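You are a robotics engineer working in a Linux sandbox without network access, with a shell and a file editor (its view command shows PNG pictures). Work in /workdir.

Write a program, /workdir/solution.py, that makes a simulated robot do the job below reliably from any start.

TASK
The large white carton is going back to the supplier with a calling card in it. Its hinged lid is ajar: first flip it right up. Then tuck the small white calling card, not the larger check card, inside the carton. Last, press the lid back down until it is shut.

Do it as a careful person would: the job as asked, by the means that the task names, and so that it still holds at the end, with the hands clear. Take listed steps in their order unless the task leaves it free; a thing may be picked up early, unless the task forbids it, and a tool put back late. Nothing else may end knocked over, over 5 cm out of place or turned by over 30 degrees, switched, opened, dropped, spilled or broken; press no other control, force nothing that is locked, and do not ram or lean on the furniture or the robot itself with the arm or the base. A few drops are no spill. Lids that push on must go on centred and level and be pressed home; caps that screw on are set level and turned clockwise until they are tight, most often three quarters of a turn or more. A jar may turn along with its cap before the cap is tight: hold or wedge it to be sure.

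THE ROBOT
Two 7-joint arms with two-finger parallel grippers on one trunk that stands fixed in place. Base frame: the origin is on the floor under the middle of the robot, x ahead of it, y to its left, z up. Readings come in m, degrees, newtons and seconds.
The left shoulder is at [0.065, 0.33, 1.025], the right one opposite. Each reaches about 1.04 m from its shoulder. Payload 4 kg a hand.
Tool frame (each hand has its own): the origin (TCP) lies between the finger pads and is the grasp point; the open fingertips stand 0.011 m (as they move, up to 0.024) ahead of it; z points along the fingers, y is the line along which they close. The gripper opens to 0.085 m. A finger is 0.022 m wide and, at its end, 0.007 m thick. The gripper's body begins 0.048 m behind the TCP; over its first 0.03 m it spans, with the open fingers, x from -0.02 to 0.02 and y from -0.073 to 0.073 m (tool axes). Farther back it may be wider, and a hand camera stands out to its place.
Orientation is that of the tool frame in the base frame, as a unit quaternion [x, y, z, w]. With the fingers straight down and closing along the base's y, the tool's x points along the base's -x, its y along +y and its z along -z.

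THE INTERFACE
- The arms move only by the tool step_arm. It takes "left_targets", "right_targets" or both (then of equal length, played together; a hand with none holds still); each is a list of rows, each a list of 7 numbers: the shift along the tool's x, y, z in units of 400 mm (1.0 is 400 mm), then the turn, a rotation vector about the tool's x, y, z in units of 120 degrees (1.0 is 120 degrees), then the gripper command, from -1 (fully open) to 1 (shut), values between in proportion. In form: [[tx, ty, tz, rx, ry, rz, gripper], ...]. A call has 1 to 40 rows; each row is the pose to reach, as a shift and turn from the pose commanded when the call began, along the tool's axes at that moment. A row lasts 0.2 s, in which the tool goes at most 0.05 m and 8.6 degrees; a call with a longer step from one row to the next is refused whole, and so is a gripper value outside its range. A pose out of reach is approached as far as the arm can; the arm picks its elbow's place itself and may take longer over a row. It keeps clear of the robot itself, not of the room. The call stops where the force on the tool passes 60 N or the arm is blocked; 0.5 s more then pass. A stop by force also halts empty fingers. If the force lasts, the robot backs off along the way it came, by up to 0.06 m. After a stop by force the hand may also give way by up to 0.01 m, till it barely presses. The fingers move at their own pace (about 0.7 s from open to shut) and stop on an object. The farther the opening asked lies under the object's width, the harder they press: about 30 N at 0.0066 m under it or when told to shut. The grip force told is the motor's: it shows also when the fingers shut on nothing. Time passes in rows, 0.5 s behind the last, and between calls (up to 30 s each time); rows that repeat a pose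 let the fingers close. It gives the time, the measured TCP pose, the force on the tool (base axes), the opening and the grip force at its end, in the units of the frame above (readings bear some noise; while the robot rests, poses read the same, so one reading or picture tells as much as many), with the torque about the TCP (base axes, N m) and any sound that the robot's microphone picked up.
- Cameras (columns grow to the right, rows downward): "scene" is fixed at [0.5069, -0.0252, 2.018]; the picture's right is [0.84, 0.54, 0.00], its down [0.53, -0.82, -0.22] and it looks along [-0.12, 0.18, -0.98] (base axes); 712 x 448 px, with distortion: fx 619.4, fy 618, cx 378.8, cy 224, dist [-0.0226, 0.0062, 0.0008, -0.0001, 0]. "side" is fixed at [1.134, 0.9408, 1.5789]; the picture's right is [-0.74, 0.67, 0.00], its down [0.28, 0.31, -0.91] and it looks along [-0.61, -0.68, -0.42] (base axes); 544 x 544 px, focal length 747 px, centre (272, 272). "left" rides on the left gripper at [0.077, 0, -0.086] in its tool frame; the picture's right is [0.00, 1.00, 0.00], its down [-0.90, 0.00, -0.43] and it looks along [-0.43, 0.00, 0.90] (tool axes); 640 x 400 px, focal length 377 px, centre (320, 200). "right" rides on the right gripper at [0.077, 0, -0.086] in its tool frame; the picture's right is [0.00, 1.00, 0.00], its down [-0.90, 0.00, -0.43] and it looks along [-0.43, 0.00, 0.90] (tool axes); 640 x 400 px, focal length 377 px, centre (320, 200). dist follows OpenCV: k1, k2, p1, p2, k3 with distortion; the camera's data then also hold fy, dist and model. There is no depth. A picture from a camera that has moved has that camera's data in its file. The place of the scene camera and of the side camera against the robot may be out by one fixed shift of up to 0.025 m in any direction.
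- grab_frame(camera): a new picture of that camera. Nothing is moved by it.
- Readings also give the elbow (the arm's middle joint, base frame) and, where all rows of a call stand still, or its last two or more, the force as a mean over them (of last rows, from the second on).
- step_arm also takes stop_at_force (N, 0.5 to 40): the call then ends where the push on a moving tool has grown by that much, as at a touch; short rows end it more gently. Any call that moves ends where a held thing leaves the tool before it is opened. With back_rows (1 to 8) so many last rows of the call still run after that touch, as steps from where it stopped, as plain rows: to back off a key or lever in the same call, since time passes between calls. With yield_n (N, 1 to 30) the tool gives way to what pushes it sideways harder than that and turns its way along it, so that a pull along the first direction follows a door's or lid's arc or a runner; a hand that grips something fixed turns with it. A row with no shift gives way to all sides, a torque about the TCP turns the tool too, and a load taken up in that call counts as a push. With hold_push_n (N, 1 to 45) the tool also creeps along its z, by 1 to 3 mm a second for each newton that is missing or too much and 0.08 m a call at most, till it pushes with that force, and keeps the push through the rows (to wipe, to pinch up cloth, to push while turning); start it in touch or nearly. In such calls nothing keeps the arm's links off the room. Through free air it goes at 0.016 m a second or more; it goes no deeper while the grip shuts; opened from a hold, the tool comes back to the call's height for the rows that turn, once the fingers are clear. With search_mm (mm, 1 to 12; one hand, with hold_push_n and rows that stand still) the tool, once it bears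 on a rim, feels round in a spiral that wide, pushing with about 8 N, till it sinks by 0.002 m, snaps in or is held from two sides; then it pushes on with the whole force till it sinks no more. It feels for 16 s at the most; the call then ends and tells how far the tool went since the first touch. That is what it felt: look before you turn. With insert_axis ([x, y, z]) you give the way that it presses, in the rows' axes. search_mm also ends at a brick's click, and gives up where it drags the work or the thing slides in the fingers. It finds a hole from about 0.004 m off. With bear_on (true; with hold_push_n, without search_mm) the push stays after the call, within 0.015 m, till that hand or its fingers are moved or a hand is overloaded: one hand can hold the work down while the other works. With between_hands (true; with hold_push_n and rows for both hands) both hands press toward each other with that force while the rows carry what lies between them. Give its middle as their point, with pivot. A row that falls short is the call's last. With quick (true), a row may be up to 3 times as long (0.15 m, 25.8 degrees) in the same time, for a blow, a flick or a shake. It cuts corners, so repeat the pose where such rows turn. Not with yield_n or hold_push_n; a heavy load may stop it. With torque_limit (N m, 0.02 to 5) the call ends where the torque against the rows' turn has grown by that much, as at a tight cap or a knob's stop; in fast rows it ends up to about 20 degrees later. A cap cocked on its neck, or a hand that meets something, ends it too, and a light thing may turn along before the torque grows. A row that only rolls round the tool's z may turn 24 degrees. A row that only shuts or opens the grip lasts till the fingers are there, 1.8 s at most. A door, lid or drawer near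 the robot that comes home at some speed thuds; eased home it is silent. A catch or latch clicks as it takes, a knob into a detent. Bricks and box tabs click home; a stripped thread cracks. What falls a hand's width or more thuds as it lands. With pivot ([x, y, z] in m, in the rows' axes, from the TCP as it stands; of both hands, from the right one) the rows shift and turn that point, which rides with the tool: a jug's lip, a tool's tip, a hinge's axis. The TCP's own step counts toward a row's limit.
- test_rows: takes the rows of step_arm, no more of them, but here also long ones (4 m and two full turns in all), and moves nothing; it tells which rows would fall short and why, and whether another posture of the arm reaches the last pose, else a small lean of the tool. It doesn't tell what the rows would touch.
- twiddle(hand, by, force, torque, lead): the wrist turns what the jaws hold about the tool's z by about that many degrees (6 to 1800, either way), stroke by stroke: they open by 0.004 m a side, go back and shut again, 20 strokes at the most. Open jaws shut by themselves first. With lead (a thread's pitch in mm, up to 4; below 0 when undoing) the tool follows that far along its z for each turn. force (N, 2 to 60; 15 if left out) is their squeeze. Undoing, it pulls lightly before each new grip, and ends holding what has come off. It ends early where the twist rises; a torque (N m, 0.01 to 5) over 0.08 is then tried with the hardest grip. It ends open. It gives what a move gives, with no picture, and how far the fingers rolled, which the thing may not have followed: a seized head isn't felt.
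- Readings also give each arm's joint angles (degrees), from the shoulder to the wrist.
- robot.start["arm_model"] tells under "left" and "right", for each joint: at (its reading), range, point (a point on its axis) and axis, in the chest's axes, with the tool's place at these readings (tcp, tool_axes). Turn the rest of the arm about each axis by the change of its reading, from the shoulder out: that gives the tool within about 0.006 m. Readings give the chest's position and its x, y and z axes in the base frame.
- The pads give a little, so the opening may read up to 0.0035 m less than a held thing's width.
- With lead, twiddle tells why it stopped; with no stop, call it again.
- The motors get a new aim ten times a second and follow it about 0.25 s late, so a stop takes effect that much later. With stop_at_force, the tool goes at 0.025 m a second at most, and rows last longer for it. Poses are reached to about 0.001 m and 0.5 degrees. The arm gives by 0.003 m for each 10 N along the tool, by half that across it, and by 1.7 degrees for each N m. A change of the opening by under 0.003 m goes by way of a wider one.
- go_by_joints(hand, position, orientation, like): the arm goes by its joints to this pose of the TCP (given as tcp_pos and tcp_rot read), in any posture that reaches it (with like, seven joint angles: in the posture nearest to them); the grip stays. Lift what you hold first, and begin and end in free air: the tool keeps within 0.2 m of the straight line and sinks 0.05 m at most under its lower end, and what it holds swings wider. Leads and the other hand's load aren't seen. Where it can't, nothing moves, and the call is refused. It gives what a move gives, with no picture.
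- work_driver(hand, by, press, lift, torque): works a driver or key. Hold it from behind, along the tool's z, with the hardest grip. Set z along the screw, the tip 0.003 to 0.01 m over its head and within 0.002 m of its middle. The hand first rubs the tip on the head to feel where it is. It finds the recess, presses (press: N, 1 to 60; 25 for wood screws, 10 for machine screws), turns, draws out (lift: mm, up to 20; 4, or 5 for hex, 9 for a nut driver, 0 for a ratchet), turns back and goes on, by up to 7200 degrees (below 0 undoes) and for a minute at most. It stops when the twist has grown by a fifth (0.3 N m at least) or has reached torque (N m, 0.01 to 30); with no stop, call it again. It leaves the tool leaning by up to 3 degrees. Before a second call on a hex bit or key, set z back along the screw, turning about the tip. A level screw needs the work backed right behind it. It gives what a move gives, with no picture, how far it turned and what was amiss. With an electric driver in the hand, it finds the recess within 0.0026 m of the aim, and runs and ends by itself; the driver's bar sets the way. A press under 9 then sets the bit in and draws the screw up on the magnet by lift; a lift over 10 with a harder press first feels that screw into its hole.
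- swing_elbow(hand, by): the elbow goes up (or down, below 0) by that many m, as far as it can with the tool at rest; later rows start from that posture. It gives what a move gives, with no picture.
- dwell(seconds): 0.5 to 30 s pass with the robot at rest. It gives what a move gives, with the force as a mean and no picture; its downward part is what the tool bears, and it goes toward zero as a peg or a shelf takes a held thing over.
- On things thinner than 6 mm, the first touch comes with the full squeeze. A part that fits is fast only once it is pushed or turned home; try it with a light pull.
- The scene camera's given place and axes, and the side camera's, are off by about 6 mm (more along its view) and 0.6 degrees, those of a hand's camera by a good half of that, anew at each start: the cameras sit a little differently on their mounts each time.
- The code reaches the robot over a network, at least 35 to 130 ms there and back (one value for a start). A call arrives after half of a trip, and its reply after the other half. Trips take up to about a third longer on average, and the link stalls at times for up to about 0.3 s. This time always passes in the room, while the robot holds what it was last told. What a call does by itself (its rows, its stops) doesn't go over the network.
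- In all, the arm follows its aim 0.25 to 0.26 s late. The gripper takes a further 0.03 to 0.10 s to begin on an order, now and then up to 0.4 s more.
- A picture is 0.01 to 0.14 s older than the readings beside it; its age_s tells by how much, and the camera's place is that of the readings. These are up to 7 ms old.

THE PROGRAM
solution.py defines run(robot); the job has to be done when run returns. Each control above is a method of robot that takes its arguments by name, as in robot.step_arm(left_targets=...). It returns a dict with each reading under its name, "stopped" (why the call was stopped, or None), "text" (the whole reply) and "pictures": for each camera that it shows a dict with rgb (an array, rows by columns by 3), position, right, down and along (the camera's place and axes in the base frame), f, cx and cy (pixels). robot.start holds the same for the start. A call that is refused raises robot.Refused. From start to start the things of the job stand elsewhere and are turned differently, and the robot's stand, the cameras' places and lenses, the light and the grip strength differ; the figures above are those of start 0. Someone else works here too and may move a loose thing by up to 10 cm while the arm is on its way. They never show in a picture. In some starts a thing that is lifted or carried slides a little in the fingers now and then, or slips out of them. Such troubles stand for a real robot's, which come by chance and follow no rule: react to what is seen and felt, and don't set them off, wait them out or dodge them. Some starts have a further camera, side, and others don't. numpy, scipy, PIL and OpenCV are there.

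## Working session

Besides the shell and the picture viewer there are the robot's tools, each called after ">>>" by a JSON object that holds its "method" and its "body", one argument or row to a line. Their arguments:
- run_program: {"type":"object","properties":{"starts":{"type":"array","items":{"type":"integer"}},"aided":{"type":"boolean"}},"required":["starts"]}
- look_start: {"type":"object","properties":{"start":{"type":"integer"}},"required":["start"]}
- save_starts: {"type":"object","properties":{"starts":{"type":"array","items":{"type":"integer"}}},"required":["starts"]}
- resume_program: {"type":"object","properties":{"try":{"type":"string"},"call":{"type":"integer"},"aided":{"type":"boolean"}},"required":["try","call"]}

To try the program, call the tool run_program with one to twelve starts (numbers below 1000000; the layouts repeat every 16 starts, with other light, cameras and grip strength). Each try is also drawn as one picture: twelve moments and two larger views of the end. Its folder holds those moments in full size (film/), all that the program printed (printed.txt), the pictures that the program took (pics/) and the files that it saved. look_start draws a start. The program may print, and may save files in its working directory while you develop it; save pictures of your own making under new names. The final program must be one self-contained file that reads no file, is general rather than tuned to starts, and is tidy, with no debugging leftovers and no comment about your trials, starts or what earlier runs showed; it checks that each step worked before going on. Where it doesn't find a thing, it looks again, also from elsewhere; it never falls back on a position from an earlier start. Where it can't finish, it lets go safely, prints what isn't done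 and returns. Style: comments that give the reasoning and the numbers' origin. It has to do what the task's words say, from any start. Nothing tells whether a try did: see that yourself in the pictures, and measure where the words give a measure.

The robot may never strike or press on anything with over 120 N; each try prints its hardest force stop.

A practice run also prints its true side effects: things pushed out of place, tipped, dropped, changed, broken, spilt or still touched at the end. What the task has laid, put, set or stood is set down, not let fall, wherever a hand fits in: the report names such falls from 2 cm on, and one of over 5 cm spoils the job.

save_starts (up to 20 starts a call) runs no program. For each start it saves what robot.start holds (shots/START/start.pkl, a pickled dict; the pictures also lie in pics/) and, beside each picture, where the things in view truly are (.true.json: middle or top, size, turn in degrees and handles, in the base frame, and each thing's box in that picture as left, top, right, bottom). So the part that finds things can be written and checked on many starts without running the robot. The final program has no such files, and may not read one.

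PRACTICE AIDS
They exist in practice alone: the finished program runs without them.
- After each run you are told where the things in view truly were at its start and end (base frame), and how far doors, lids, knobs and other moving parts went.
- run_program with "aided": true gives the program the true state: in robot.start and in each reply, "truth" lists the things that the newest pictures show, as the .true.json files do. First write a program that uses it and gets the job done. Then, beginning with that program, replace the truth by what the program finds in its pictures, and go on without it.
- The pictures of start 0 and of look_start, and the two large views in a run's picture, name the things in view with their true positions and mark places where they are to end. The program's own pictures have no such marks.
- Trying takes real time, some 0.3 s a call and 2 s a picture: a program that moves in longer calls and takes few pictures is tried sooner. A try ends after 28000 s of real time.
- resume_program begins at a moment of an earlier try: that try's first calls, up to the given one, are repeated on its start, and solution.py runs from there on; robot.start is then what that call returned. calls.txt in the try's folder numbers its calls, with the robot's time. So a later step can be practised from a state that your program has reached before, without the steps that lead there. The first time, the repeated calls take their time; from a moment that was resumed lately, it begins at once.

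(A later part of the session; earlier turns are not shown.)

```bash
cd /workdir; wc -l dev/*.py; cat mk.sh; cat dev/a_head.py dev/b_kin.py
```

```text
   146 dev/a_head.py
   169 dev/b_kin.py
   106 dev/c_body.py
   164 dev/d_things.py
    18 dev/e1.py
    22 dev/e2.py
    51 dev/e3.py
    22 dev/e4.py
   467 dev/e_vision.py
   684 dev/f_job.py
   117 dev/lib0.py
   384 dev/old_f_job.py
   104 dev/z_aided.py
    17 dev/z_survey.py
  2471 total
cd /workdir/dev; cat a_head.py b_kin.py c_body.py d_things.py e_vision.py f_job.py z_aided.py > ../solution.py
"""Put the calling card into the white carton: lid up, card in, lid shut.

* The lid is turned by the shut fingertips, put under its edge from one short end of the
  carton and led round the hinge. The hinge holds the lid at any angle by friction.
* The card lies flat and is too thin for the fingertips to catch, so it is slid until it
  overhangs the table's front edge and is pinched there by a level hand.
* The card is stood on the carton's floor between two of the suction cups and let go.
* The lid is led back round the hinge and pressed home.

Loose things may be moved at any time, so each touch is aimed from a picture taken just
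before it, and each step is checked by a picture taken after it.
"""
import collections
import contextlib
import copy
import functools
import itertools
import math

import cv2
import numpy as np
from scipy.ndimage import binary_opening, maximum_filter
from scipy.optimize import least_squares
from scipy.sparse import csr_array
from scipy.sparse.csgraph import dijkstra
from scipy.spatial.distance import cdist
from scipy.spatial.transform import Rotation

HANDS = ("left", "right")
UP = np.array([0.0, 0.0, 1.0])

# The workplace and the things, as measured (m).
TABLE_Z = 0.930
CLEAR_STRIP = 0.18       # the table is bare this far in from its front edge
CLUTTER_HEIGHT = 0.07    # trays, rack and dummy cheeses behind the strip
TALL_FROM = 0.42         # lamp and instruments stand farther in than this
CARTON_L, CARTON_W, CARTON_H = 0.160, 0.0995, 0.1114
CARTON_FLOOR, BOARD = 0.004, 0.001
FLAP_L, FLAP_H, FLAP_INSET = 0.136, 0.010, 0.0013   # the tuck flap under the lid's front edge
HINGE_Y, HINGE_Z = 0.049, 0.1122   # in the carton's axes; the hinge runs along its x
LID_DEPTH = 0.099
SHUT, AJAR, RIGHT_UP, LID_STOP = np.radians([2.5, 19, 147, 150])
CUP_PITCH = 0.045        # three suction cups stand in a row along the carton's x
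CARD_L, CARD_W = 0.060, 0.040
STRIPE = (0.008, 0.016)   # the card's blue stripe, from its long middle line

# The hand, from the robot's description (m, tool axes).
TIP = 0.024              # shut fingertips ahead of the TCP
OPEN, OPEN_TIP = 0.085, 0.011
CAMERA_AT = np.array([0.077, 0.0, -0.086])
CAMERA_AXES = np.array([[0.0, 1.0, 0.0], [-0.902, 0.0, -0.431], [-0.431, 0.0, 0.902]]).T
# The straight edges of an open finger's pad, as the hand's own camera sees them.
PAD_EDGES = np.array([
    [[0.0098, 0.0427, 0.0098], [0.0098, 0.0495, 0.0098]], [[0.011, 0.0495, 0.007], [0.011, 0.0495, -0.0259]],
    [[0.011, 0.0442, 0.007], [0.011, 0.0442, -0.0259]], [[0.011, 0.0442, -0.0259], [0.011, 0.0495, -0.0259]],
    [[0.007, 0.0427, 0.0113], [-0.0066, 0.0427, 0.0113]], [[-0.0106, 0.0427, 0.007], [-0.0106, 0.0427, -0.024]]])
# Balls (x, y, z, radius) that cover the shut fingers with their links, and a card held by its end.
SHUT_HAND = np.array([[0, 0, 0.012, 0.013]] + [
    [0, side * y, z, 0.019] for side in (1, -1) for y, z in ((0.017, -0.015), (0.033, -0.04), (0.047, -0.065))])
HELD_CARD = np.array([[x, 0, z, 0.008] for x in (-0.016, 0, 0.016) for z in (0.02, 0.04, 0.06)])


class Hitch(Exception):
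    """An attempt did not work; the step may be tried again."""


# --------------------------------------------------------------------------- geometry

def unit(v):
    v = np.asarray(v, float)
    return v / np.linalg.norm(v)


def heading(angle):
    return np.array([math.cos(angle), math.sin(angle), 0.0])


def wrap(angle):
    return (angle + math.pi) % (2 * math.pi) - math.pi


def half_wrap(angle):
    """The least turn that has the same effect on a thing that is alike at both ends."""
    return wrap(2 * angle) / 2


def turn(rotvec):
    return Rotation.from_rotvec(rotvec).as_matrix()


def tool_axes(z, x):
    """Orientation with the fingers along z and the camera's side toward x."""
    z = unit(z)
    x = unit(x - z * (np.asarray(x) @ z))
    return np.column_stack([x, np.cross(z, x), z])


def view_pose(eye, target, top):
    """Tool pose that puts the camera at eye, aimed at target, the picture's top toward top."""
    right = unit(np.cross(target - eye, top))
    # The fingers fill the picture's lower third, so the target is put 7 degrees above its middle.
    along = turn(-math.radians(7) * right) @ unit(target - eye)
    axes = np.column_stack([right, np.cross(along, right), along]) @ CAMERA_AXES.T
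    axes = Rotation.from_matrix(axes).as_matrix()
    return eye - axes @ CAMERA_AT, axes


def by_tip(tip, axes, ahead=TIP):
    """The pose that puts the point so far ahead of the TCP at tip."""
    return tip - ahead * axes[:, 2], axes


def tip_rise(lean):
    """How much higher leaning fingertips must be, so that their lower corner comes to a place."""
    return 0.011 * np.linalg.norm(lean) * UP


def run_lengths(points):
    return np.cumsum([0] + [np.linalg.norm(b - a) for a, b in zip(points, points[1:])])


def shortened(points, length):
    """The beginning of a line through points, of this length at most."""
    lengths = run_lengths(points)
    if lengths[-1] <= length + 0.02:
        return points
    end = np.array([np.interp(length, lengths, axis) for axis in np.transpose(points)])
    return [p for p, run in zip(points, lengths) if run < length] + [end]


def riding(poses, balls):
    """Where balls that ride with the tool come to be along a path."""
    poses = poses[:1] + subdivide(poses, 0.015, 10)
    return np.vstack([np.column_stack([p + balls[:, :3] @ r.T, balls[:, 3]]) for p, r in poses])


def subdivide(poses, step, degrees):
    """The poses after the first, with more put between so that no step is longer than given."""
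    out = []
    for (p0, r0), (p1, r1) in zip(poses, poses[1:]):
        w = Rotation.from_matrix(r0.T @ r1).as_rotvec()
        n = max(1, math.ceil(np.linalg.norm(p1 - p0) / step),
                math.ceil(math.degrees(np.linalg.norm(w)) / degrees))
        out += [(p0 + (p1 - p0) * i / n, r0 @ turn(w * i / n)) for i in range(1, n + 1)]
    return out


# --------------------------------------------------------------------------- reach

def spin(axis, angle):
    """Rotation matrices about the base's y (axis 1) or z (axis 2) for an array of angles."""
    i, j = (2, 0) if axis == 1 else (0, 1)
    m = np.zeros(np.shape(angle) + (3, 3))
    m[..., axis, axis] = 1
    m[..., i, i] = m[..., j, j] = np.cos(angle)
    m[..., j, i] = np.sin(angle)
    m[..., i, j] = -np.sin(angle)
    return m


class Arm:
    """Tells in which posture, and how comfortably, an arm can follow a path of poses.

    The arm is a ball joint, a hinge and a ball joint (its offsets, 0.012 m at most, are
    left out), so every pose has closed-form postures for each swivel of the elbow.
    Comfort is the least of the joints' distances from their limits in degrees and the
    links' clearances in units of 2 mm.
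    """

    SWIVELS = np.radians(np.arange(-180, 180, 7.5))
    # Balls that cover the hand behind the fingers: x, y, z in tool axes, and the radius.
    HAND = np.array([[0, 0, -0.11, 0.042], [0.08, 0, -0.105, 0.03], [-0.04, 0, -0.115, 0.025],
                     [0, 0, -0.17, 0.046], [0.06, 0, -0.19, 0.04], [0, 0, -0.24, 0.046]])
    FINGERS = np.array([[0, y, z, r] for y in (-0.04, 0.04) for z, r in ((0, 0.025), (-0.06, 0.035))])
    # The mast between the shoulders and the camera head on it.
    MAST = np.array([[-0.07, 0, z, 0.04] for z in np.arange(0.76, 1.45, 0.04)]
                    + [[-0.06, y, 1.47, 0.06] for y in (-0.05, 0.05)])
    LINK_RADIUS = 0.052

    def __init__(self, start, hand):
        model = start["arm_model"][hand]
        chest, chest_axes = np.array(start["chest position"]), np.array(start["chest axes"]).T
        points = np.array(model["point"]) @ chest_axes.T + chest
        axes = np.array(model["axis"]) @ chest_axes.T
        tcp = chest_axes @ model["tcp"] + chest
        self.limits = np.array(model["range"])
        self.shoulder = np.array([*points[0, :2], points[1, 2]])
        self.lengths = [np.linalg.norm(b - a) for a, b in
                        ((self.shoulder, points[3]), (points[3], points[5]), (points[5], tcp))]
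        # With all readings at zero the arm points straight up, its axes along z and y in turn.
        # Turning the joints back one by one gives the links as they lie then.
        back, self.signs, self.links = np.eye(3), np.zeros(7), np.zeros((7, 3))
        for i, reading in enumerate(np.radians(model["at"])):
            self.signs[i] = np.sign((back @ axes[i])[2 - i % 2])
            back = back @ turn(-reading * unit(axes[i]))
            self.links[i] = back @ ((points[i + 1] if i < 6 else tcp) - points[i])
        self.foot = points[0]
        self.tool_at_zero = back @ chest_axes @ np.array(model["tool_axes"]).T
        self.column = np.array([[*self.foot[:2], z, 0.05] for z in np.arange(0.78, 1.05, 0.06)])

    def forward(self, joints, balls=HAND):
        """TCP, tool axes and the covering balls (upper arm first) for readings in degrees."""
        angles = np.radians(joints) * self.signs
        axes, points = np.eye(3), [self.foot]
        for i in range(7):
            axes = axes @ spin(2 - i % 2, angles[..., i])
            points.append(points[-1] + axes @ self.links[i])
        shoulder, elbow, wrist, tcp = points[1::2]
        axes = axes @ self.tool_at_zero
        centres = [shoulder + (elbow - shoulder) * k for k in (0.3, 0.55, 0.8, 1.0)]
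        centres += [elbow + (wrist - elbow) * k for k in (0.33, 0.67, 1.0)]
        centres = np.stack(centres + [tcp + axes @ ball[:3] for ball in balls], -2)
        radii = np.r_[[self.LINK_RADIUS] * 7, balls[:, 3]]
        radii = np.broadcast_to(radii[:, None], centres.shape[:-1] + (1,))
        return tcp, axes, np.concatenate([centres, radii], -1)

    def postures(self, poses):
        """Readings [pose, swivel, branch, joint] that reach the poses, and whether they do."""
        upper, fore, hand = self.lengths
        axes = np.array([r for _, r in poses])
        span = np.array([p for p, _ in poses]) - hand * axes[:, :, 2] - self.shoulder
        far = np.linalg.norm(span, axis=1, keepdims=True)
        line = span / far
        foot = (upper ** 2 - fore ** 2 + far ** 2) / (2 * far)
        height = np.sqrt(np.maximum(upper ** 2 - foot ** 2, 0))
        across = np.cross(line, UP)
        across /= np.linalg.norm(across, axis=1, keepdims=True) + 1e-9
        ring = (np.cos(self.SWIVELS)[:, None] * np.cross(across, line)[:, None]
                + np.sin(self.SWIVELS)[:, None] * across[:, None])
        elbow = (foot * line)[:, None] + height[:, None] * ring

        def aim(v, sign):
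            return (np.arctan2(sign * v[..., 1], sign * v[..., 0]),
                    sign * np.arctan2(np.hypot(v[..., 0], v[..., 1]), v[..., 2]))

        branches = []
        for shoulder_side in (1, -1):
            a1, a2 = aim(elbow, shoulder_side)
            frame = spin(2, a1) @ spin(1, a2)
            a3, a4 = aim(np.einsum("...ji,...j->...i", frame, span[:, None] - elbow), 1)
            frame = frame @ spin(2, a3) @ spin(1, a4)
            rest = np.swapaxes(frame, -1, -2) @ (axes @ self.tool_at_zero.T)[:, None]
            for wrist_side in (1, -1):
                a5, a6 = aim(rest[..., 2], wrist_side)
                a7 = np.arctan2(wrist_side * rest[..., 2, 1], -wrist_side * rest[..., 2, 0])
                branches.append(np.stack([a1, a2, a3, a4, a5, a6, a7], -1))
        return np.degrees(np.stack(branches, 2)) * self.signs, height[:, 0] > 0.06

    def margin(self, joints):
        margin = np.minimum(joints - self.limits[:, 0], self.limits[:, 1] - joints)
        # A nearly straight elbow loses reach fast; a bent one is no worse for being near its stop.
        margin[..., 3] = np.minimum(joints[..., 3] - 12, 1.5 * (self.limits[3, 1] - joints[..., 3]))
        return margin.min(-1)

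    def clearance(self, joints, room, hand=HAND):
        balls = self.forward(joints, hand)[2]

        def gap(mine, others):
            d = cdist(mine[..., :3].reshape(-1, 3), others[:, :3]) - others[:, 3]
            return (d.min(1).reshape(mine.shape[:-1]) - mine[..., 3]).min(-1)

        clear = np.minimum(gap(balls, np.vstack([self.MAST, room.balls])),
                           gap(balls[..., 6:, :], self.column))
        inward, over = balls[..., 0] - room.edge, balls[..., 2] - TABLE_Z
        for front, height in ((0, 0), (CLEAR_STRIP, CLUTTER_HEIGHT), (TALL_FROM, 0.3)):
            d = np.hypot(np.maximum(front - inward, 0), np.maximum(over - height, 0))
            clear = np.minimum(clear, (d - balls[..., 3]).min(-1))
        # Beside the table, the elbow stays above its level and the rest above the drawers' handles.
        return np.minimum(clear, np.minimum(over[..., 3] - 0.08, over.min(-1) + 0.06))

    def follow(self, poses, room):
        """Postures at the first pose, and the least comfort along the path from each."""
        poses = poses[:1] + subdivide(poses, 0.05, 15)
        joints, reached = self.postures(poses)
        comfort = np.where(reached[:, None, None], self.margin(joints), -99)
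        within = comfort > 0
        if within.any():
            comfort[within] = np.minimum(comfort[within],
                                         self.clearance(joints[within], room) / 0.002)
        best = comfort[-1]
        for i in range(len(poses) - 2, -1, -1):
            onward = np.full(best.shape, -99.0)
            for drift in (-1, 0, 1):
                jump = np.abs(np.roll(joints[i + 1], drift, 0) - joints[i]).max(-1)
                # The robot swivels the elbow only when it has to, so staying put is preferred.
                onward = np.maximum(onward, np.where(
                    jump < 35, np.roll(best, drift, 0) - 1.5 * abs(drift), -99))
            best = np.minimum(comfort[i], onward)
        return joints[0].reshape(-1, 7), best.ravel()

    def route(self, first, last, room):
        """Postures that lead through free air from first to last, or None."""
        hand = np.vstack([self.HAND, self.FINGERS])
        wanted = min(0.04, self.clearance(np.array([first, last]), room, hand).min() - 0.004)

        def free(*stops):
            line = np.vstack([np.linspace(a, b, 2 + int(np.abs(b - a).max() / 5))
                              for a, b in zip(stops, stops[1:])])
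            return self.clearance(line, room, hand).min() >= wanted

        if free(first, last):
            return [last]
        spread = np.random.default_rng(0).normal(size=(600, 7)) * np.linspace(8, 60, 600)[:, None]
        for via in (first + last) / 2 + spread:
            if self.margin(via) > 8 and free(first, via, last):
                return [via, last]
        return None


class Room:
    """What an arm has to keep off: the table from its edge on, and some balls."""

    def __init__(self, edge, balls):
        self.edge, self.balls = edge, np.vstack(balls)
```

```bash
cd /workdir; cat dev/c_body.py dev/d_things.py
```

```text
# --------------------------------------------------------------------------- motion

class Body:
    """The robot's controls, with poses (position, tool axes) given in the base frame."""

    def __init__(self, robot):
        self.robot, self.reading = robot, robot.start
        self.arms = {hand: Arm(robot.start, hand) for hand in HANDS}
        self.opening = dict.fromkeys(HANDS, OPEN)
        self.holding = None   # the hand that has the card

    def call(self, control, **arguments):
        try:
            reply = getattr(self.robot, control)(**arguments)
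        except self.robot.Refused as refusal:
            raise Hitch(f"{control} was refused: {refusal}") from None
        if "left_tcp_pos" in reply:
            self.reading = reply
        if "left the tool" in (reply.get("stopped") or ""):
            self.holding = None
            raise Hitch("the card has slipped from the fingers")
        return reply

    def pose(self, hand):
        return (np.array(self.reading[hand + "_tcp_pos"]),
                Rotation.from_quat(self.reading[hand + "_tcp_rot"]).as_matrix())

    def joints(self, hand):
        return np.array(self.reading[hand + "_joint angles"])

    def rows(self, hand, poses):
        here, axes = self.pose(hand)
        grip = 1 - 2 * self.opening[hand] / OPEN
        return {hand + "_targets": [
            [*(axes.T @ (p - here) / 0.4).tolist(),
             *(Rotation.from_matrix(axes.T @ r).as_rotvec(degrees=True) / 120).tolist(), grip]
            for p, r in poses]}

    def reaches(self, hand, poses):
        """The robot's own word on whether it can follow these poses from where it is."""
        poses = poses[::-math.ceil(len(poses) / 40)][::-1]
        return "fall short" not in self.call("test_rows", **self.rows(hand, poses))["text"]

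    def move(self, hand, poses, step=0.03, degrees=7, **options):
        """Go through the poses in straight lines. True if a touch that was asked for ended it."""
        poses = subdivide([self.pose(hand)] + list(poses), step, degrees)
        size = math.ceil(len(poses) / math.ceil(len(poses) / 40))
        for i in range(0, len(poses), size):
            reply = self.call("step_arm", **self.rows(hand, poses[i:i + size]), **options)
            if "stop_at_force" in options and "as much as was asked" in (reply["stopped"] or ""):
                return True
            if reply["stopped"]:
                raise Hitch(reply["stopped"])
            if "out of reach" in reply["text"]:
                raise Hitch(f"the {hand} hand fell short of its pose")
        return False

    def shift(self, hand, by, **options):
        here, axes = self.pose(hand)
        return self.move(hand, [(here + by, axes)], **options)

    def feel(self, hand, by, force):
        """Creep along by (10 mm a second) until something is touched."""
        return self.shift(hand, by, step=0.002, stop_at_force=force)

    def stand(self, hand, rows, **options):
        return self.call("step_arm", **self.rows(hand, [self.pose(hand)] * rows), **options)

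    def grip(self, hand, opening):
        if opening != self.opening[hand]:
            self.opening[hand] = opening
            self.stand(hand, 3)

    @contextlib.contextmanager
    def way_out(self, hand, *shifts):
        """Should the work inside meet a hitch, the hand first draws out by these shifts."""
        try:
            yield
        except Hitch:
            with contextlib.suppress(Hitch):
                for by in shifts:
                    self.shift(hand, by, step=0.012)
            raise

    def travel(self, hand, pose, joints, room):
        """Go by the joints to a pose in the given posture, round whatever is in the room."""
        arm, here = self.arms[hand], self.joints(hand)
        stops = arm.route(here, joints, room)
        if stops is None:
            raise Hitch(f"no free way for the {hand} arm")
        # Short legs leave the robot no room to choose a way of its own.
        legs = []
        for a, b in zip([here] + stops, stops):
            legs += list(np.linspace(a, b, 2 + int(np.abs(b - a).max() / 70))[1:])
        for i, leg in enumerate(legs):
            position, axes = pose if i == len(legs) - 1 else arm.forward(leg)[:2]
            reply = self.call("go_by_joints", hand=hand, position=position.tolist(),
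                              orientation=Rotation.from_matrix(axes).as_quat().tolist(),
                              like=leg.tolist())
            if reply["stopped"]:
                raise Hitch(reply["stopped"])

    def picture(self, camera):
        return self.call("grab_frame", camera=camera)["pictures"][camera]


# --------------------------------------------------------------------------- the things

def outline(corners):
    """The sides of a closed polygon, as pairs of points."""
    return list(zip(corners, np.roll(corners, -1, 0)))


def box_corners(x, y, z):
    return np.array([[-x, -y, z], [x, -y, z], [x, y, z], [-x, y, z]])


class Shape:
    """A thing known by its straight edges, placed by a few numbers that pictures can fit."""

    values = None

    def moved(self, values):
        return type(self)(*values)

    def edges(self):
        """Array [edge, end, xyz] in the base frame."""
        raise NotImplementedError

    def plain(self):
        """Some points on a face that is blank and white, and that face's normal."""
        return np.zeros((0, 3)), UP

    def hidden(self, eye, points):
        return np.zeros(len(points), bool)


class Carton(Shape):
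    """The carton on the table: its x runs along the hinge, its y from the front to the hinge."""

    LID_EDGES = [12, 13, 15]   # among the edges, the lid's front and sides

    def __init__(self, x, y, yaw, lid):
        lid = min(max(lid, 0.0), LID_STOP)
        self.values = np.array([x, y, yaw, lid])
        self.foot, self.yaw, self.lid = np.array([x, y, TABLE_Z]), yaw, lid
        self.ex, self.ey = heading(yaw), heading(yaw + math.pi / 2)
        self.axes = np.array([self.ex, self.ey, UP])
        # The lid's own axes, from the hinge: along it, toward the lid's back, and out of its top.
        self.hinge = self.at(0, HINGE_Y, HINGE_Z)
        self.lid_axes = self.axes @ turn(lid * self.ex)

    def at(self, x, y, z):
        return self.foot + x * self.ex + y * self.ey + z * UP

    def round_hinge(self, x, radius, angle):
        return self.at(x, HINGE_Y - radius * math.cos(angle), HINGE_Z + radius * math.sin(angle))

    def edges(self):
        x, y = CARTON_L / 2, CARTON_W / 2
        foot, rim = box_corners(x, y, 0), box_corners(x, y, CARTON_H)
        body = outline(foot) + outline(rim) + list(zip(foot, rim))
        lid = outline(box_corners(x, y, 0))
        lid.append([[side * FLAP_L / 2, FLAP_INSET - y, -FLAP_H] for side in (1, -1)])
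        return np.vstack([self.foot + np.array(body) @ self.axes,
                          self.hinge + (np.array(lid) - [0, HINGE_Y, 0]) @ self.lid_axes])

    def plain(self):
        points = itertools.product((-0.06, -0.02, 0.02, 0.06), (-0.075, -0.05, -0.025), [0])
        return self.hinge + np.array(list(points)) @ self.lid_axes, self.lid_axes[2]

    def hidden(self, eye, points):
        """Which points lie behind a wall, the floor, the lid or the flap."""
        x, y, z = (CARTON_L - BOARD) / 2, (CARTON_W - BOARD) / 2, CARTON_H / 2
        body, lid = (self.foot, self.axes), (self.hinge - HINGE_Y * self.lid_axes[1], self.lid_axes)
        plates = [(body, [side * x, 0, z], [0, y, z]) for side in (1, -1)]
        plates += [(body, [0, side * y, z], [x, 0, z]) for side in (1, -1)]
        plates += [(lid, [0, 0, 0], [x, y, 0]),
                   (lid, [0, FLAP_INSET - y, -FLAP_H / 2], [FLAP_L / 2, 0, FLAP_H / 2 - 0.0005])]
        hidden = np.zeros(len(points), bool)
        for (origin, axes), middle, half in plates:
            a, b = axes @ (eye - origin) - middle, (points - origin) @ axes.T - middle
            thin = half.index(0)
            through = a[thin] * b[:, thin] < -1e-9
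            share = a[thin] / np.where(through, a[thin] - b[:, thin], 1)
            hidden |= through & (np.abs(a + share[:, None] * (b - a)) <= np.add(half, 1e-6)).all(1)
        return hidden

    def walls(self):
        """Small balls over the walls, for the planner."""
        xs, ys = np.linspace(-1, 1, 7) * CARTON_L / 2, np.linspace(-1, 1, 5) * CARTON_W / 2
        ring = [(x, y) for x in xs for y in ys[[0, -1]]] + [(x, y) for x in xs[[0, -1]] for y in ys[1:-1]]
        return np.array([[*self.at(x, y, z), 0.004] for x, y in ring for z in (0.015, 0.045, 0.08, CARTON_H)])

    def balls(self):
        """The same over the walls and the lid."""
        lid = itertools.product(np.linspace(-1, 1, 7) * CARTON_L / 2, (0.035, 0.07, LID_DEPTH))
        return np.vstack([self.walls, [[*self.round_hinge(x, r, self.lid), 0.004] for x, r in lid]])

    def gap(self, balls):
        """The least room between the carton and some balls."""
        return (cdist(balls[:, :3], self.balls[:, :3]) - self.balls[:, 3] - balls[:, 3:]).min()

    def beside(self, points):
        """How far points are from the walls, seen from above."""
        local = np.abs((points - self.foot) @ self.axes[:2].T)
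        return np.linalg.norm(np.maximum(local - [CARTON_L / 2, CARTON_W / 2], 0), axis=1)

    def distance(self, other):
        """How far the corners lie from those of another estimate, at most."""
        return (np.linalg.norm(self.foot - other.foot)
                + abs(wrap(self.yaw - other.yaw)) * math.hypot(CARTON_L, CARTON_W) / 2)


class Card(Shape):
    """The card lying flat; yaw is the way of its long sides, with the stripe to the left."""

    def __init__(self, x, y, yaw, face_up=True):
        self.values, self.face_up = np.array([x, y, yaw]), face_up
        self.centre, self.yaw = np.array([x, y, TABLE_Z]), yaw
        self.axes = np.array([heading(yaw), heading(yaw + math.pi / 2), UP])

    def moved(self, values):
        return Card(*values, self.face_up)

    def edges(self):
        edges = outline(box_corners(CARD_L / 2, CARD_W / 2, 0))
        if self.face_up:
            edges += [[[-CARD_L / 2, y, 0], [CARD_L / 2, y, 0]] for y in STRIPE]
        return self.centre + np.array(edges) @ self.axes

    def plain(self):
        return self.centre + box_corners(CARD_L / 4, CARD_W / 5, 0)[:0 if self.face_up else 4] @ self.axes, UP


class Edge(Shape):
    """The table's front edge, the line x = x0 + slope * y."""

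    def __init__(self, x0, slope):
        self.values, self.x0, self.slope = np.array([x0, slope]), x0, slope
        self.yaw = -math.atan(slope)
        self.inward = heading(self.yaw)

    def at(self, y):
        return np.array([self.x0 + self.slope * y, y, TABLE_Z])

    def depth(self, point):
        return (point - self.at(0)) @ self.inward

    def edges(self):
        stops = [self.at(y) for y in np.linspace(-0.7, 0.7, 15)]
        return np.array(list(zip(stops, stops[1:])))


class Mount(Shape):
    """How far a hand camera is shifted and turned (tool axes) from its given place.

    Its edges are the finger pads', in tool axes, where they seem to be from the given place.
    """

    def __init__(self, x=0.0, y=0.0, z=0.0, rx=0.0, ry=0.0, rz=0.0):
        self.values = np.array([x, y, z, rx, ry, rz])

    def edges(self):
        pads = np.vstack([PAD_EDGES, PAD_EDGES * [1, -1, 1]])
        return CAMERA_AT + (pads - CAMERA_AT - self.values[:3]) @ turn(self.values[3:])
```

```bash
cd /workdir; cat dev/e_vision.py
```

```text
# --------------------------------------------------------------------------- seeing

BLUE = np.array([-0.5, -0.5, 1.0], np.float32)


def sample(image, pixels):
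    pixels = np.asarray(pixels, np.float32)
    flat = cv2.remap(image, pixels.reshape(len(pixels), -1, 2), None, cv2.INTER_LINEAR,
                     borderMode=cv2.BORDER_REPLICATE)
    return flat.reshape(pixels.shape[:-1] + image.shape[2:])


class View:
    """A hand camera's picture, prepared for finding faint straight edges in it."""

    WAYS = 12

    def __init__(self, picture, pose, opening, mount):
        self.rgb, self.pose, self.opening = np.float32(picture["rgb"]), pose, opening
        self.focal = np.array([picture["f"], picture.get("fy", picture["f"])])
        self.centre = np.array([picture["cx"], picture["cy"]]) - 0.5
        if picture.get("dist") is not None:
            lens = np.column_stack([np.eye(3)[:, :2] * self.focal, [*self.centre, 1]])
            self.rgb = cv2.undistort(self.rgb, lens, np.array(picture["dist"], float))
        self.given = (np.array(picture["position"]),
                      np.column_stack([picture[k] for k in ("right", "down", "along")]))
        # In the logarithm, an edge is as strong in the shade as in the light.
        self.tone = cv2.GaussianBlur(np.log(self.rgb.mean(2) + 15), (0, 0), 0.7)
        lit = self.tone >= np.median(self.tone)
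        self.grain = max(np.median(np.abs(np.gradient(self.tone, axis=0))[lit]), 0.0012)
        self.place(mount)

    def place(self, mount):
        """Put the camera where it truly sits, and mark the pixels that the fingers leave free."""
        position, axes = self.pose
        self.eye = self.given[0] + axes @ mount.values[:3]
        self.axes = turn(axes @ mount.values[3:]) @ self.given[1]
        self.free, self.hints = np.zeros(self.tone.shape, np.uint8), {}
        self.free[3:-3, 3:-3] = 1
        for side, ball in itertools.product((1, -1), SHUT_HAND):
            if side * ball[1] >= 0:
                spread = self.opening * np.array([0, side / 2, (OPEN_TIP - TIP) / OPEN])
                centre = position + axes @ (ball[:3] + spread)
                radius = 1.15 * ball[3] * self.focal[0] / ((centre - self.eye) @ self.axes[:, 2])
                cv2.circle(self.free, self.project(centre).astype(int).tolist(), int(radius) + 4, 0, -1)

    def of_fingers(self):
        """The same picture in the tool's axes, from the given place, with nothing masked."""
        view, (position, axes) = copy.copy(self), self.pose
        view.eye, view.axes = axes.T @ (self.given[0] - position), axes.T @ self.given[1]
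        view.free = np.pad(np.ones_like(self.free)[3:-3, 3:-3], 3)
        return view

    def project(self, points):
        local = (points - self.eye) @ self.axes
        return self.centre + self.focal * local[..., :2] / np.maximum(local[..., 2:], 0.001)

    def on_table(self, pixels):
        """Where the pixels' rays meet the table's plane; far off for those that rise."""
        rays = np.column_stack([(pixels - self.centre) / self.focal, np.ones(len(pixels))]) @ self.axes.T
        return self.eye + rays * (TABLE_Z - self.eye[2]) / np.minimum(rays[:, 2:], -0.001)

    def cell(self, pixels):
        """Rows and columns of the pixels; those outside go to the picture's masked border."""
        height, width = self.tone.shape
        return (np.clip(pixels[..., 1] + 0.5, 0, height - 1).astype(int),
                np.clip(pixels[..., 0] + 0.5, 0, width - 1).astype(int))

    def shows(self, pixels):
        return self.free[self.cell(pixels)] > 0

    def edginess(self):
        """[way, row, column]: how surely, from 0 to 1, a sharp edge runs there in that way."""
        u, v = np.meshgrid(*[np.arange(-11, 12.0)] * 2)
        steps = []
        for angle in np.arange(self.WAYS) * math.pi / self.WAYS:
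            cos, sin = math.cos(angle), math.sin(angle)
            along, across = u * cos + v * sin, v * cos - u * sin
            sharp, soft = (across * np.exp(-(across / s) ** 2 / 2 - (along / 4.5) ** 2 / 2) for s in (1.0, 3.0))
            # The difference is blind to an even slope, as of a soft shadow.
            kernel = sharp / (sharp * across).sum() - soft / (soft * across).sum()
            steps.append(np.abs(cv2.filter2D(self.tone, -1, kernel)))
        steps = np.array(steps)
        # Speckle and texture answer in every way; an edge only in its own.
        others = cv2.blur(steps.mean(0), (5, 5))
        return steps ** 2 / (steps ** 2 + (0.9 * self.grain) ** 2 + (1.2 * others) ** 2)

    def tint(self):
        """[row, column, colour]: the logarithm of each colour's share, the table's being 0."""
        logs = cv2.GaussianBlur(np.log(self.rgb + 15), (0, 0), 1.0)
        tint = logs - logs.mean(2, keepdims=True)
        return tint - np.median(tint[self.tone >= np.median(self.tone)], axis=0)

    def busy(self):
        """From 0 to 1: how unlike plain white card the picture is there."""
        rough = cv2.blur(np.abs(self.tone - cv2.GaussianBlur(self.tone, (0, 0), 2)), (5, 5))
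        return np.clip(np.maximum((rough - 2 * self.grain) / 0.012, 8 * (np.abs(self.tint).max(2) - 0.1)), 0, 1)

    def hint(self, slack):
        """[way, row, column]: how much an edge expected within slack pixels speaks for a guess."""
        if slack not in self.hints:
            disc = cv2.getStructuringElement(cv2.MORPH_ELLIPSE, (2 * slack + 1,) * 2)
            near = np.array([cv2.dilate(way * self.free, disc) for way in self.edginess])
            # Where edges abound, as on the wire rack, finding one says little.
            self.hints[slack] = (near - cv2.blur(near.mean(0), (25, 25)) - 0.08) * self.free
        return self.hints[slack]

    def way(self, tangents):
        return np.round(np.arctan2(tangents[:, 1], tangents[:, 0]) * self.WAYS / math.pi).astype(int) % self.WAYS

    def trace(self, shape, spacing=6, anywhere=False):
        """Points, every so many pixels, on those edges of a shape that face the camera."""
        edges = shape.edges()
        lengths = np.linalg.norm(np.diff(self.project(edges), axis=1)[:, 0], axis=1)
        counts = np.minimum(lengths // spacing, 60).astype(int)
        edge = np.repeat(np.arange(len(edges)), counts)
        share = ((np.arange(len(edge)) - (np.cumsum(counts) - counts)[edge] + 1) / (counts[edge] + 1))[:, None]
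        run = edges[edge, 1] - edges[edge, 0]
        points = edges[edge, 0] + share * run
        pixels = self.project(points)
        tangents = self.project(points + 0.001 * run) - pixels
        tangents /= np.linalg.norm(tangents, axis=1, keepdims=True) + 1e-12
        seen = (self.shows(pixels) | anywhere) & ~shape.hidden(self.eye, points)
        return Trace(*(a[seen] for a in (edge, share, points, pixels, tangents, tangents[:, ::-1] * [-1, 1])))

    def has(self, trace):
        """For each traced point, whether the picture has that edge within a pixel."""
        cells = self.cell(trace.pixels + np.array([-1, 0, 1])[:, None, None] * trace.normals)
        return self.edginess[(self.way(trace.tangents), *cells)].max(0) > 0.4

    def snap(self, trace, reach):
        """The nearest clear edge across each traced point: its pixel, and how clear it is."""
        offsets = np.arange(-reach - 2, reach + 2.1, 0.5)
        grid = (trace.pixels[:, None, None] + offsets[:, None, None] * trace.normals[:, None, None]
                + np.arange(-4.5, 5, 1.5)[:, None] * trace.tangents[:, None, None])
        slopes = np.gradient(sample(self.tone, grid), 0.5, axis=1)
        strength = np.abs(slopes.mean(2))
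        clarity = strength / (strength + 1.5 * self.grain + slopes.std(2))
        mid = strength[:, 1:-1]
        peak = (mid > strength[:, :-2]) & (mid >= strength[:, 2:]) & (np.abs(offsets[1:-1]) <= reach)
        merit = peak * clarity[:, 1:-1] ** 2 * np.exp(-(offsets[1:-1] / reach) ** 2)
        rows, best = np.arange(len(grid)), merit.argmax(1) + 1
        before, top, after = (strength[rows, best + k] for k in (-1, 0, 1))
        offset = offsets[best] + 0.25 * np.clip((after - before) / (2 * top - before - after + 1e-9), -1, 1)
        return trace.pixels + offset[:, None] * trace.normals, clarity[rows, best] * (merit.max(1) > 0)


Trace = collections.namedtuple("Trace", "edge share points pixels tangents normals")


def evidence(shape, views, slack, spacing=8, shifts=np.zeros((1, 3))):
    """How much the pictures speak for a shape, at each of some shifts from where it is."""
    total = np.zeros(len(shifts))
    for view in views:
        trace = view.trace(shape, spacing, anywhere=True)
        cells = view.cell(view.project(trace.points + shifts[:, None]))
        total += spacing * view.hint(slack)[(view.way(trace.tangents), *cells)].sum(1)
        # A face seen at a grazing angle is all edges, so it cannot be asked to look plain.
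        plain, normal = shape.plain()
        sight = plain - view.eye
        plain = plain[np.abs(sight @ normal) > 0.4 * np.linalg.norm(sight, axis=1)]
        cells = view.cell(view.project(plain[~shape.hidden(view.eye, plain)] + shifts[:, None]))
        total -= 25 * (view.busy[cells] * view.free[cells]).sum(1)
    return total


def search(shape, views, xs, ys, yaws, slack, count):
    """The likeliest few of the shape's places on a grid, no two alike."""
    scores = np.zeros((len(yaws), len(xs), len(ys)))
    # Within a tile of the grid, the same edges face the camera.
    tiles = [np.array_split(np.arange(len(a)), math.ceil(np.ptp(a) / 0.13)) for a in (xs, ys)]
    for i, j in itertools.product(*tiles):
        places = np.stack(np.meshgrid(xs[i], ys[j], 0.0, indexing="ij"), -1).reshape(-1, 3)
        middle = places.mean(0)
        for k, yaw in enumerate(yaws):
            guess = shape.moved([*middle[:2], yaw, *shape.values[3:]])
            scores[k][np.ix_(i, j)] = evidence(guess, views, slack, 4 + 2 * slack, places - middle).reshape(len(i), -1)
    peaks = np.argwhere(scores == maximum_filter(scores, 5))
    peaks = peaks[np.argsort(-scores[tuple(peaks.T)])[:count]]
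    return [shape.moved([xs[i], ys[j], yaws[k], *shape.values[3:]]) for k, i, j in peaks]


def fit(shape, views, leeway, reaches=(10, 6, 3, 2)):
    """Move a shape until its edges lie on the pictures'; leeway is how far each value may be out."""
    first, leeway = shape.values, np.array(leeway)
    for reach in reaches:
        traces = [(view, view.trace(shape)) for view in views]
        matches = [(view, trace, *view.snap(trace, reach)) for view, trace in traces if len(trace.edge)]

        def misfit(change):
            edges, parts = shape.moved(first + change * leeway).edges(), []
            for view, trace, targets, clarity in matches:
                pixels = view.project(edges[trace.edge, 0] * (1 - trace.share) + edges[trace.edge, 1] * trace.share)
                miss = ((pixels - targets) * trace.normals).sum(1) / (reach / 3)
                # Cauchy's loss, so that points caught by another edge pull but little.
                parts.append(clarity ** 2 * np.sign(miss) * np.sqrt(np.log1p(miss ** 2)))
            return np.concatenate(parts + [0.5 * change])

        change = least_squares(misfit, (shape.values - first) / leeway, xtol=0.01, ftol=0.001).x
        shape = shape.moved(first + change * leeway)
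    return shape


def support(shape, views):
    """For each edge of a shape, the length in pixels that shows, and that found in the pictures."""
    shown, found = np.zeros((2, len(shape.edges())))
    for view in views:
        trace = view.trace(shape, 4)
        np.add.at(shown, trace.edge, 4)
        np.add.at(found, trace.edge, 4 * view.has(trace))
    return shown, found


def find_mount(views):
    """How the camera sits, from the open finger pads in its pictures; None if they are not made out."""
    views = [view.of_fingers() for view in views]
    steps = np.arange(-0.015, 0.0151, 0.001)
    shifts = np.array(list(itertools.product(steps, steps, steps[::2])))
    best = shifts[evidence(Mount(), views, 2, shifts=-shifts).argmax()]
    mount = fit(Mount(*best), views, [0.004] * 3 + [0.006] * 3, reaches=(5, 4, 3, 2))
    shown, found = support(mount, views)
    return mount if found.sum() > 0.85 * shown.sum() else None


def find_edge(views):
    """The table's front edge, where the pale top ends against the dark floor; None if unseen."""
    def steps(edge):
        found = []
        for view in views:
            points = view.trace(edge).points
            near, far = (view.tone[view.cell(view.project(points + d * edge.inward))]
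                         - view.tone[view.cell(view.project(points - d * edge.inward))] for d in (0.005, 0.025))
            found.append(np.minimum(near, far))
        return np.concatenate(found)

    guesses = [Edge(x, slope) for x in np.arange(0.3, 0.62, 0.005) for slope in np.arange(-0.12, 0.121, 0.02)]
    edge = fit(max(guesses, key=lambda guess: np.clip(steps(guess) - 0.2, -0.2, 0.2).sum()), views, [0.01, 0.03])
    return edge if (steps(edge) > 0.2).sum() > 30 else None


def borne_out(shape, views):
    """The share of a shape's edges in view that the pictures have, and their length in pixels."""
    shown, found = support(shape, views)
    return (found.sum() + 30) / (shown.sum() + 30), shown.sum()


def find_carton(views, edge, lid):
    """The carton anywhere on the table's front, and whether it is beyond doubt; None if unseen."""
    guesses = search(Carton(0, 0, 0, lid), views, edge.x0 + np.arange(0.02, 0.4, 0.01),
                     np.arange(-0.55, 0.6, 0.01), np.radians(np.arange(0, 360, 10)), 6, 8)
    guesses = [fit(guess, views, [0.02, 0.02, 0.2, 0.1]) for guess in guesses]
    scores = [evidence(guess, views, 1)[0] for guess in guesses]
    best = guesses[np.argmax(scores)]
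    share, length = borne_out(best, views)
    if share < 0.8 or length < 500:
        return None
    # From above, the carton looks much the same when turned end for end.
    rival = fit(Carton(*best.values + [0, 0, math.pi, 0]), views, [0.02, 0.02, 0.2, 0.1])
    rivals = [evidence(guess, views, 1)[0] for guess in guesses + [rival] if guess.distance(best) > 0.03]
    return best, max(scores) - max(rivals) > 250


def nearby(shape, views, reach, turns):
    """The best guess within reach of where a shape was, and turned by one of these degrees."""
    steps = np.linspace(-reach, reach, 13)
    shifts = np.array(list(itertools.product(steps, steps, [0])))
    guesses = [shape.moved([*shape.values[:2], shape.yaw + math.radians(t), *shape.values[3:]]) for t in turns]
    scores = np.array([evidence(guess, views, 4, 8, shifts) for guess in guesses])
    k, i = np.unravel_index(scores.argmax(), scores.shape)
    return shape.moved([*guesses[k].values[:2] + shifts[i, :2], *guesses[k].values[2:]])


def verdict(carton, views):
    """The length of a carton's edges that the pictures have, less three times that which they lack."""
    total = 0
    for view in views:
        trace = view.trace(carton, 4)
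        # A lid seen edge on lies along the hinge in the picture; such twin edges count as one.
        twins = (cdist(trace.pixels, trace.pixels) < 3.5) & (trace.edge[:, None] != trace.edge)
        total += 4 * (np.where(view.has(trace), 1, -3) / np.where(twins.any(1), 2, 1)).sum()
    return total


def track_carton(carton, views, lid_touched):
    """The carton near where it was; a lid that was touched may stand at any angle."""
    def better(expected, rivals, by):
        rival = max(rivals, key=lambda rival: verdict(rival, views))
        return rival if verdict(rival, views) > verdict(expected, views) + by else expected

    def settle(guess):
        leeway = [0.002, 0.002, 0.02, 0.1 if lid_touched else 0.015]
        if not lid_touched:
            return fit(guess, views, leeway)
        guesses = [Carton(*guess.values[:3], lid) for lid in np.radians(np.arange(0, 151, 2.5))]
        scores = np.array([evidence(rival, views, 4)[0] for rival in guesses])
        peaks = sorted(np.flatnonzero(scores == maximum_filter(scores, 5)), key=lambda i: -scores[i])
        # Things behind the carton can lend a false lid up to 100 pixels of edge.
        return better(fit(guess, views, leeway), [fit(guesses[i], views, leeway) for i in peaks[:3]], 150)

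    still = settle(carton)
    # A picture of one corner fits many places, so a shift has to be clearly the better.
    return better(still, [settle(nearby(still, views, 0.02, range(-12, 13, 3)))], 80)


def stripes(view):
    """Guesses of the card from the blue bars in a picture that could be its stripe."""
    blue = view.tint @ BLUE * view.free
    # The stripe is 0.1 to 0.2 bluer than the card, which itself differs with the light.
    for level in (0.06, 0.1, 0.14, 0.18, 0.23):
        labels = cv2.connectedComponents(np.uint8(blue > level))[1]
        areas = np.bincount(labels.ravel())
        for label in np.flatnonzero((areas > 25) & (areas < 5000)):
            points = view.on_table(np.argwhere(labels == label)[:, ::-1])[:, :2]
            middle, size, degrees = cv2.minAreaRect(np.float32(points))
            if 0.025 < max(size) < CARD_L + 0.012 and 0.003 < min(size) < 0.014:
                yaw = math.radians(degrees + 90 * (size[1] > size[0]))
                # A short bar may be either end of a stripe that is partly hidden.
                for way, end in itertools.product((yaw, yaw + math.pi), (-1, 1)):
                    shift = (end * (CARD_L - max(size)) / 2 * heading(way)
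                             - np.mean(STRIPE) * heading(way + math.pi / 2))
                    yield Card(*(middle + shift[:2]), way)


def blueness(card, views):
    """How much bluer the card is along its stripe than beside it, in the view that shows it best."""
    lines = np.array([[[x, y, 0] for x in np.linspace(-0.026, 0.026, 9)]
                      for y in (np.mean(STRIPE), STRIPE[0] - 0.005, STRIPE[1] + 0.0025)])
    steps = [0.0]
    for view in views:
        pixels = view.project(card.centre + lines @ card.axes)
        blue, seen = view.tint[view.cell(pixels)] @ BLUE, view.shows(pixels).all(0)
        if seen.sum() >= 5:
            steps.append(np.percentile((blue[0] - blue[1:].mean(0))[seen], 25))
    return max(steps)


def bare(card, views):
    """Whether the pictures are plain all over the card, and for the most part round it."""
    grid = np.array(list(itertools.product(np.arange(-8, 9), np.arange(-6, 7), [0]))) * 0.005
    out = (np.abs(grid[:, :2]) - [CARD_L / 2, CARD_W / 2]).max(1)
    for view in views:
        pixels = view.project(card.centre + grid @ card.axes)
        plain, seen = view.busy[view.cell(pixels)] < 0.5, view.shows(pixels)
        # Next to the carton or at the table's edge, up to half of the surroundings is not table.
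        for part, share in ((out < -0.007, 0.9), (out > 0.007, 0.5)):
            if (plain & seen & part).sum() <= share * (seen & part).sum():
                return False
    return True


def best_card(guesses, views):
    """The best of the guesses, fitted, if the pictures show its outline; else None."""
    guesses = sorted(guesses, key=lambda card: -evidence(card, views, 3, 4)[0])[:6]
    cards = [fit(guess, views, [0.005, 0.005, 0.1], (5, 3, 2)) for guess in guesses]
    for card in sorted(cards, key=lambda card: -evidence(card, views, 1, 4)[0]):
        shown, found = support(card, views)
        sides, share = ((found > 0.5 * shown) & (found >= 12))[:4].sum(), found.sum() / (shown.sum() + 1)
        if card.face_up and sides >= 2 and share > 0.7 and blueness(card, views) > 0.06:
            return card
        # With no stripe to tell it by, a mesh of the wire rack could pass for its outline.
        if not card.face_up and sides >= 3 and share > 0.88 and bare(card, views):
            return card
    return None


def striped_card(views, edge):
    """The card lying face up on the front of the table; None if unseen."""
    return best_card([guess for view in views for guess in stripes(view)
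                      if -0.01 < edge.depth(guess.centre) < 0.45 and abs(guess.centre[1]) < 0.8
                      and blueness(guess, [view]) > 0.04], views)


def blank_card(view, edge, wanted):
    """The card lying face down in a picture, at a place that is wanted; None if unseen."""
    middle = view.on_table(view.centre[None] - [0, 50])[0]
    reach = 0.9 * np.linalg.norm(middle - view.eye)
    guesses = search(Card(0, 0, 0, False), [view], edge.x0 + np.arange(0, 0.4, 0.004),
                     middle[1] + np.arange(-reach, reach, 0.004), np.radians(np.arange(0, 180, 9)), 4, 40)
    return best_card([guess for guess in guesses if wanted(guess.centre)], [view])


def holds_card(view):
    """Whether a card juts from the shut fingers: the camera sees it edge on, as a thin line."""
    position, axes = view.pose
    zs = np.linspace(TIP + 0.007, TIP + 0.03, 24)
    for y, slant in itertools.product(np.arange(-0.0016, 0.0017, 0.0002), np.arange(-0.06, 0.061, 0.01)):
        line = np.column_stack([np.full(len(zs), CARD_W / 2), y + slant * (zs - TIP), zs])
        pixels = view.project(position + line @ axes.T)
        left, middle, right = sample(view.tone, pixels + np.array([[[-3, 0]], [[0, 0]], [[3, 0]]]))
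        ridge = np.maximum(middle - np.maximum(left, right), np.minimum(left, right) - middle)
        if np.percentile(ridge, 40) > 0.025:
            return True
    return False


def floor_marks(view, carton):
    """How sharply the picture changes over the carton's floor, in cells of 1 mm in its own axes."""
    xs, ys = np.meshgrid(np.arange(-0.065, 0.065, 0.001), np.arange(-0.036, 0.036, 0.001))
    points = carton.at(xs[..., None], ys[..., None], 0.025)
    tone = sample(view.tone, view.project(points))
    return np.abs(cv2.GaussianBlur(tone, (0, 0), 0.7) - cv2.GaussianBlur(tone, (0, 0), 2))


class Ground:
    """A plan of the table's front, for leading the card round whatever stands on it."""

    CELL, SHAPE = 0.01, (48, 161)

    def __init__(self, views, edge, carton):
        self.edge = edge
        cells = np.array(list(np.ndindex(*self.SHAPE, 1)))
        self.points = [edge.x0 - 0.02, -0.8, TABLE_Z] + self.CELL * cells
        votes, seen = np.zeros((2, len(self.points)))
        for view in views:
            pixels = view.project(self.points + 0.01 * UP)
            shown = view.shows(pixels) & ~carton.hidden(view.eye, self.points + 0.01 * UP)
            votes += shown * cv2.dilate(view.busy, np.ones((7, 7)))[view.cell(pixels)]
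            seen += shown
        # A thing hides different cells from each side, but its own from all sides.
        taken = (votes > 0.75 * seen) & (edge.depth(self.points) > 0.04) & (carton.beside(self.points) > 0.02)
        # Thin lines are markings on the table, or the outline of the carton's lid.
        self.taken = self.points[binary_opening(taken.reshape(self.SHAPE), np.ones((3, 3))).ravel()]

    def clear(self, card):
        """The card's own print is no clutter."""
        self.taken = self.taken[np.linalg.norm(self.taken - card.centre, axis=1) > 0.045]

    def beside(self, points):
        """How far points are from the nearest clutter, seen from above."""
        return cdist(points[:, :2], self.taken[:, :2]).min(1, initial=1.0)

    def toll(self, points, carton):
        """By how much a metre of sliding counts more at these points than on the open table."""
        # The card's corners are 0.036 from its middle; the upright hand needs twice that room.
        tight = np.minimum(self.beside(points) + 0.008, carton.beside(points))
        overhead = cdist(points[:, :2], carton.balls[:, :2]).min(1)
        return (400 * np.maximum(0.042 - tight, 0) + 60 * np.maximum(0.07 - overhead, 0)
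                + 400 * np.maximum(0.03 - self.edge.depth(points), 0))

    def routes(self, start, carton):
        """A function that gives for any goal the cost and the corners of the best way from start."""
        number = np.arange(len(self.points)).reshape(self.SHAPE)
        inner, toll = number[2:-2, 2:-2].ravel(), self.toll(self.points, carton)
        moves = [i * self.SHAPE[1] + j for i, j in itertools.product(range(-2, 3), repeat=2) if math.gcd(i, j) == 1]
        a, b = np.repeat(inner, len(moves)), (inner[:, None] + moves).ravel()
        lengths = np.linalg.norm(self.points[a] - self.points[b], axis=1) * (1 + (toll[a] + toll[b]) / 2)

        def cell(point):
            return inner[cdist([point], self.points[inner]).argmin()]

        costs, before = dijkstra(csr_array((lengths, (a, b)), shape=(number.size,) * 2),
                                 indices=cell(start), return_predecessors=True)

        def route(goal):
            chain = [cell(goal)]
            while before[chain[-1]] >= 0:
                chain.append(before[chain[-1]])
            line = np.float32(self.points[chain[::-1], :2])
            corners = cv2.approxPolyDP(line, 0.012, False)[1:-1, 0]
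            return costs[chain[0]], [start, *(np.r_[corner, TABLE_Z] for corner in corners), goal]

        return route
```

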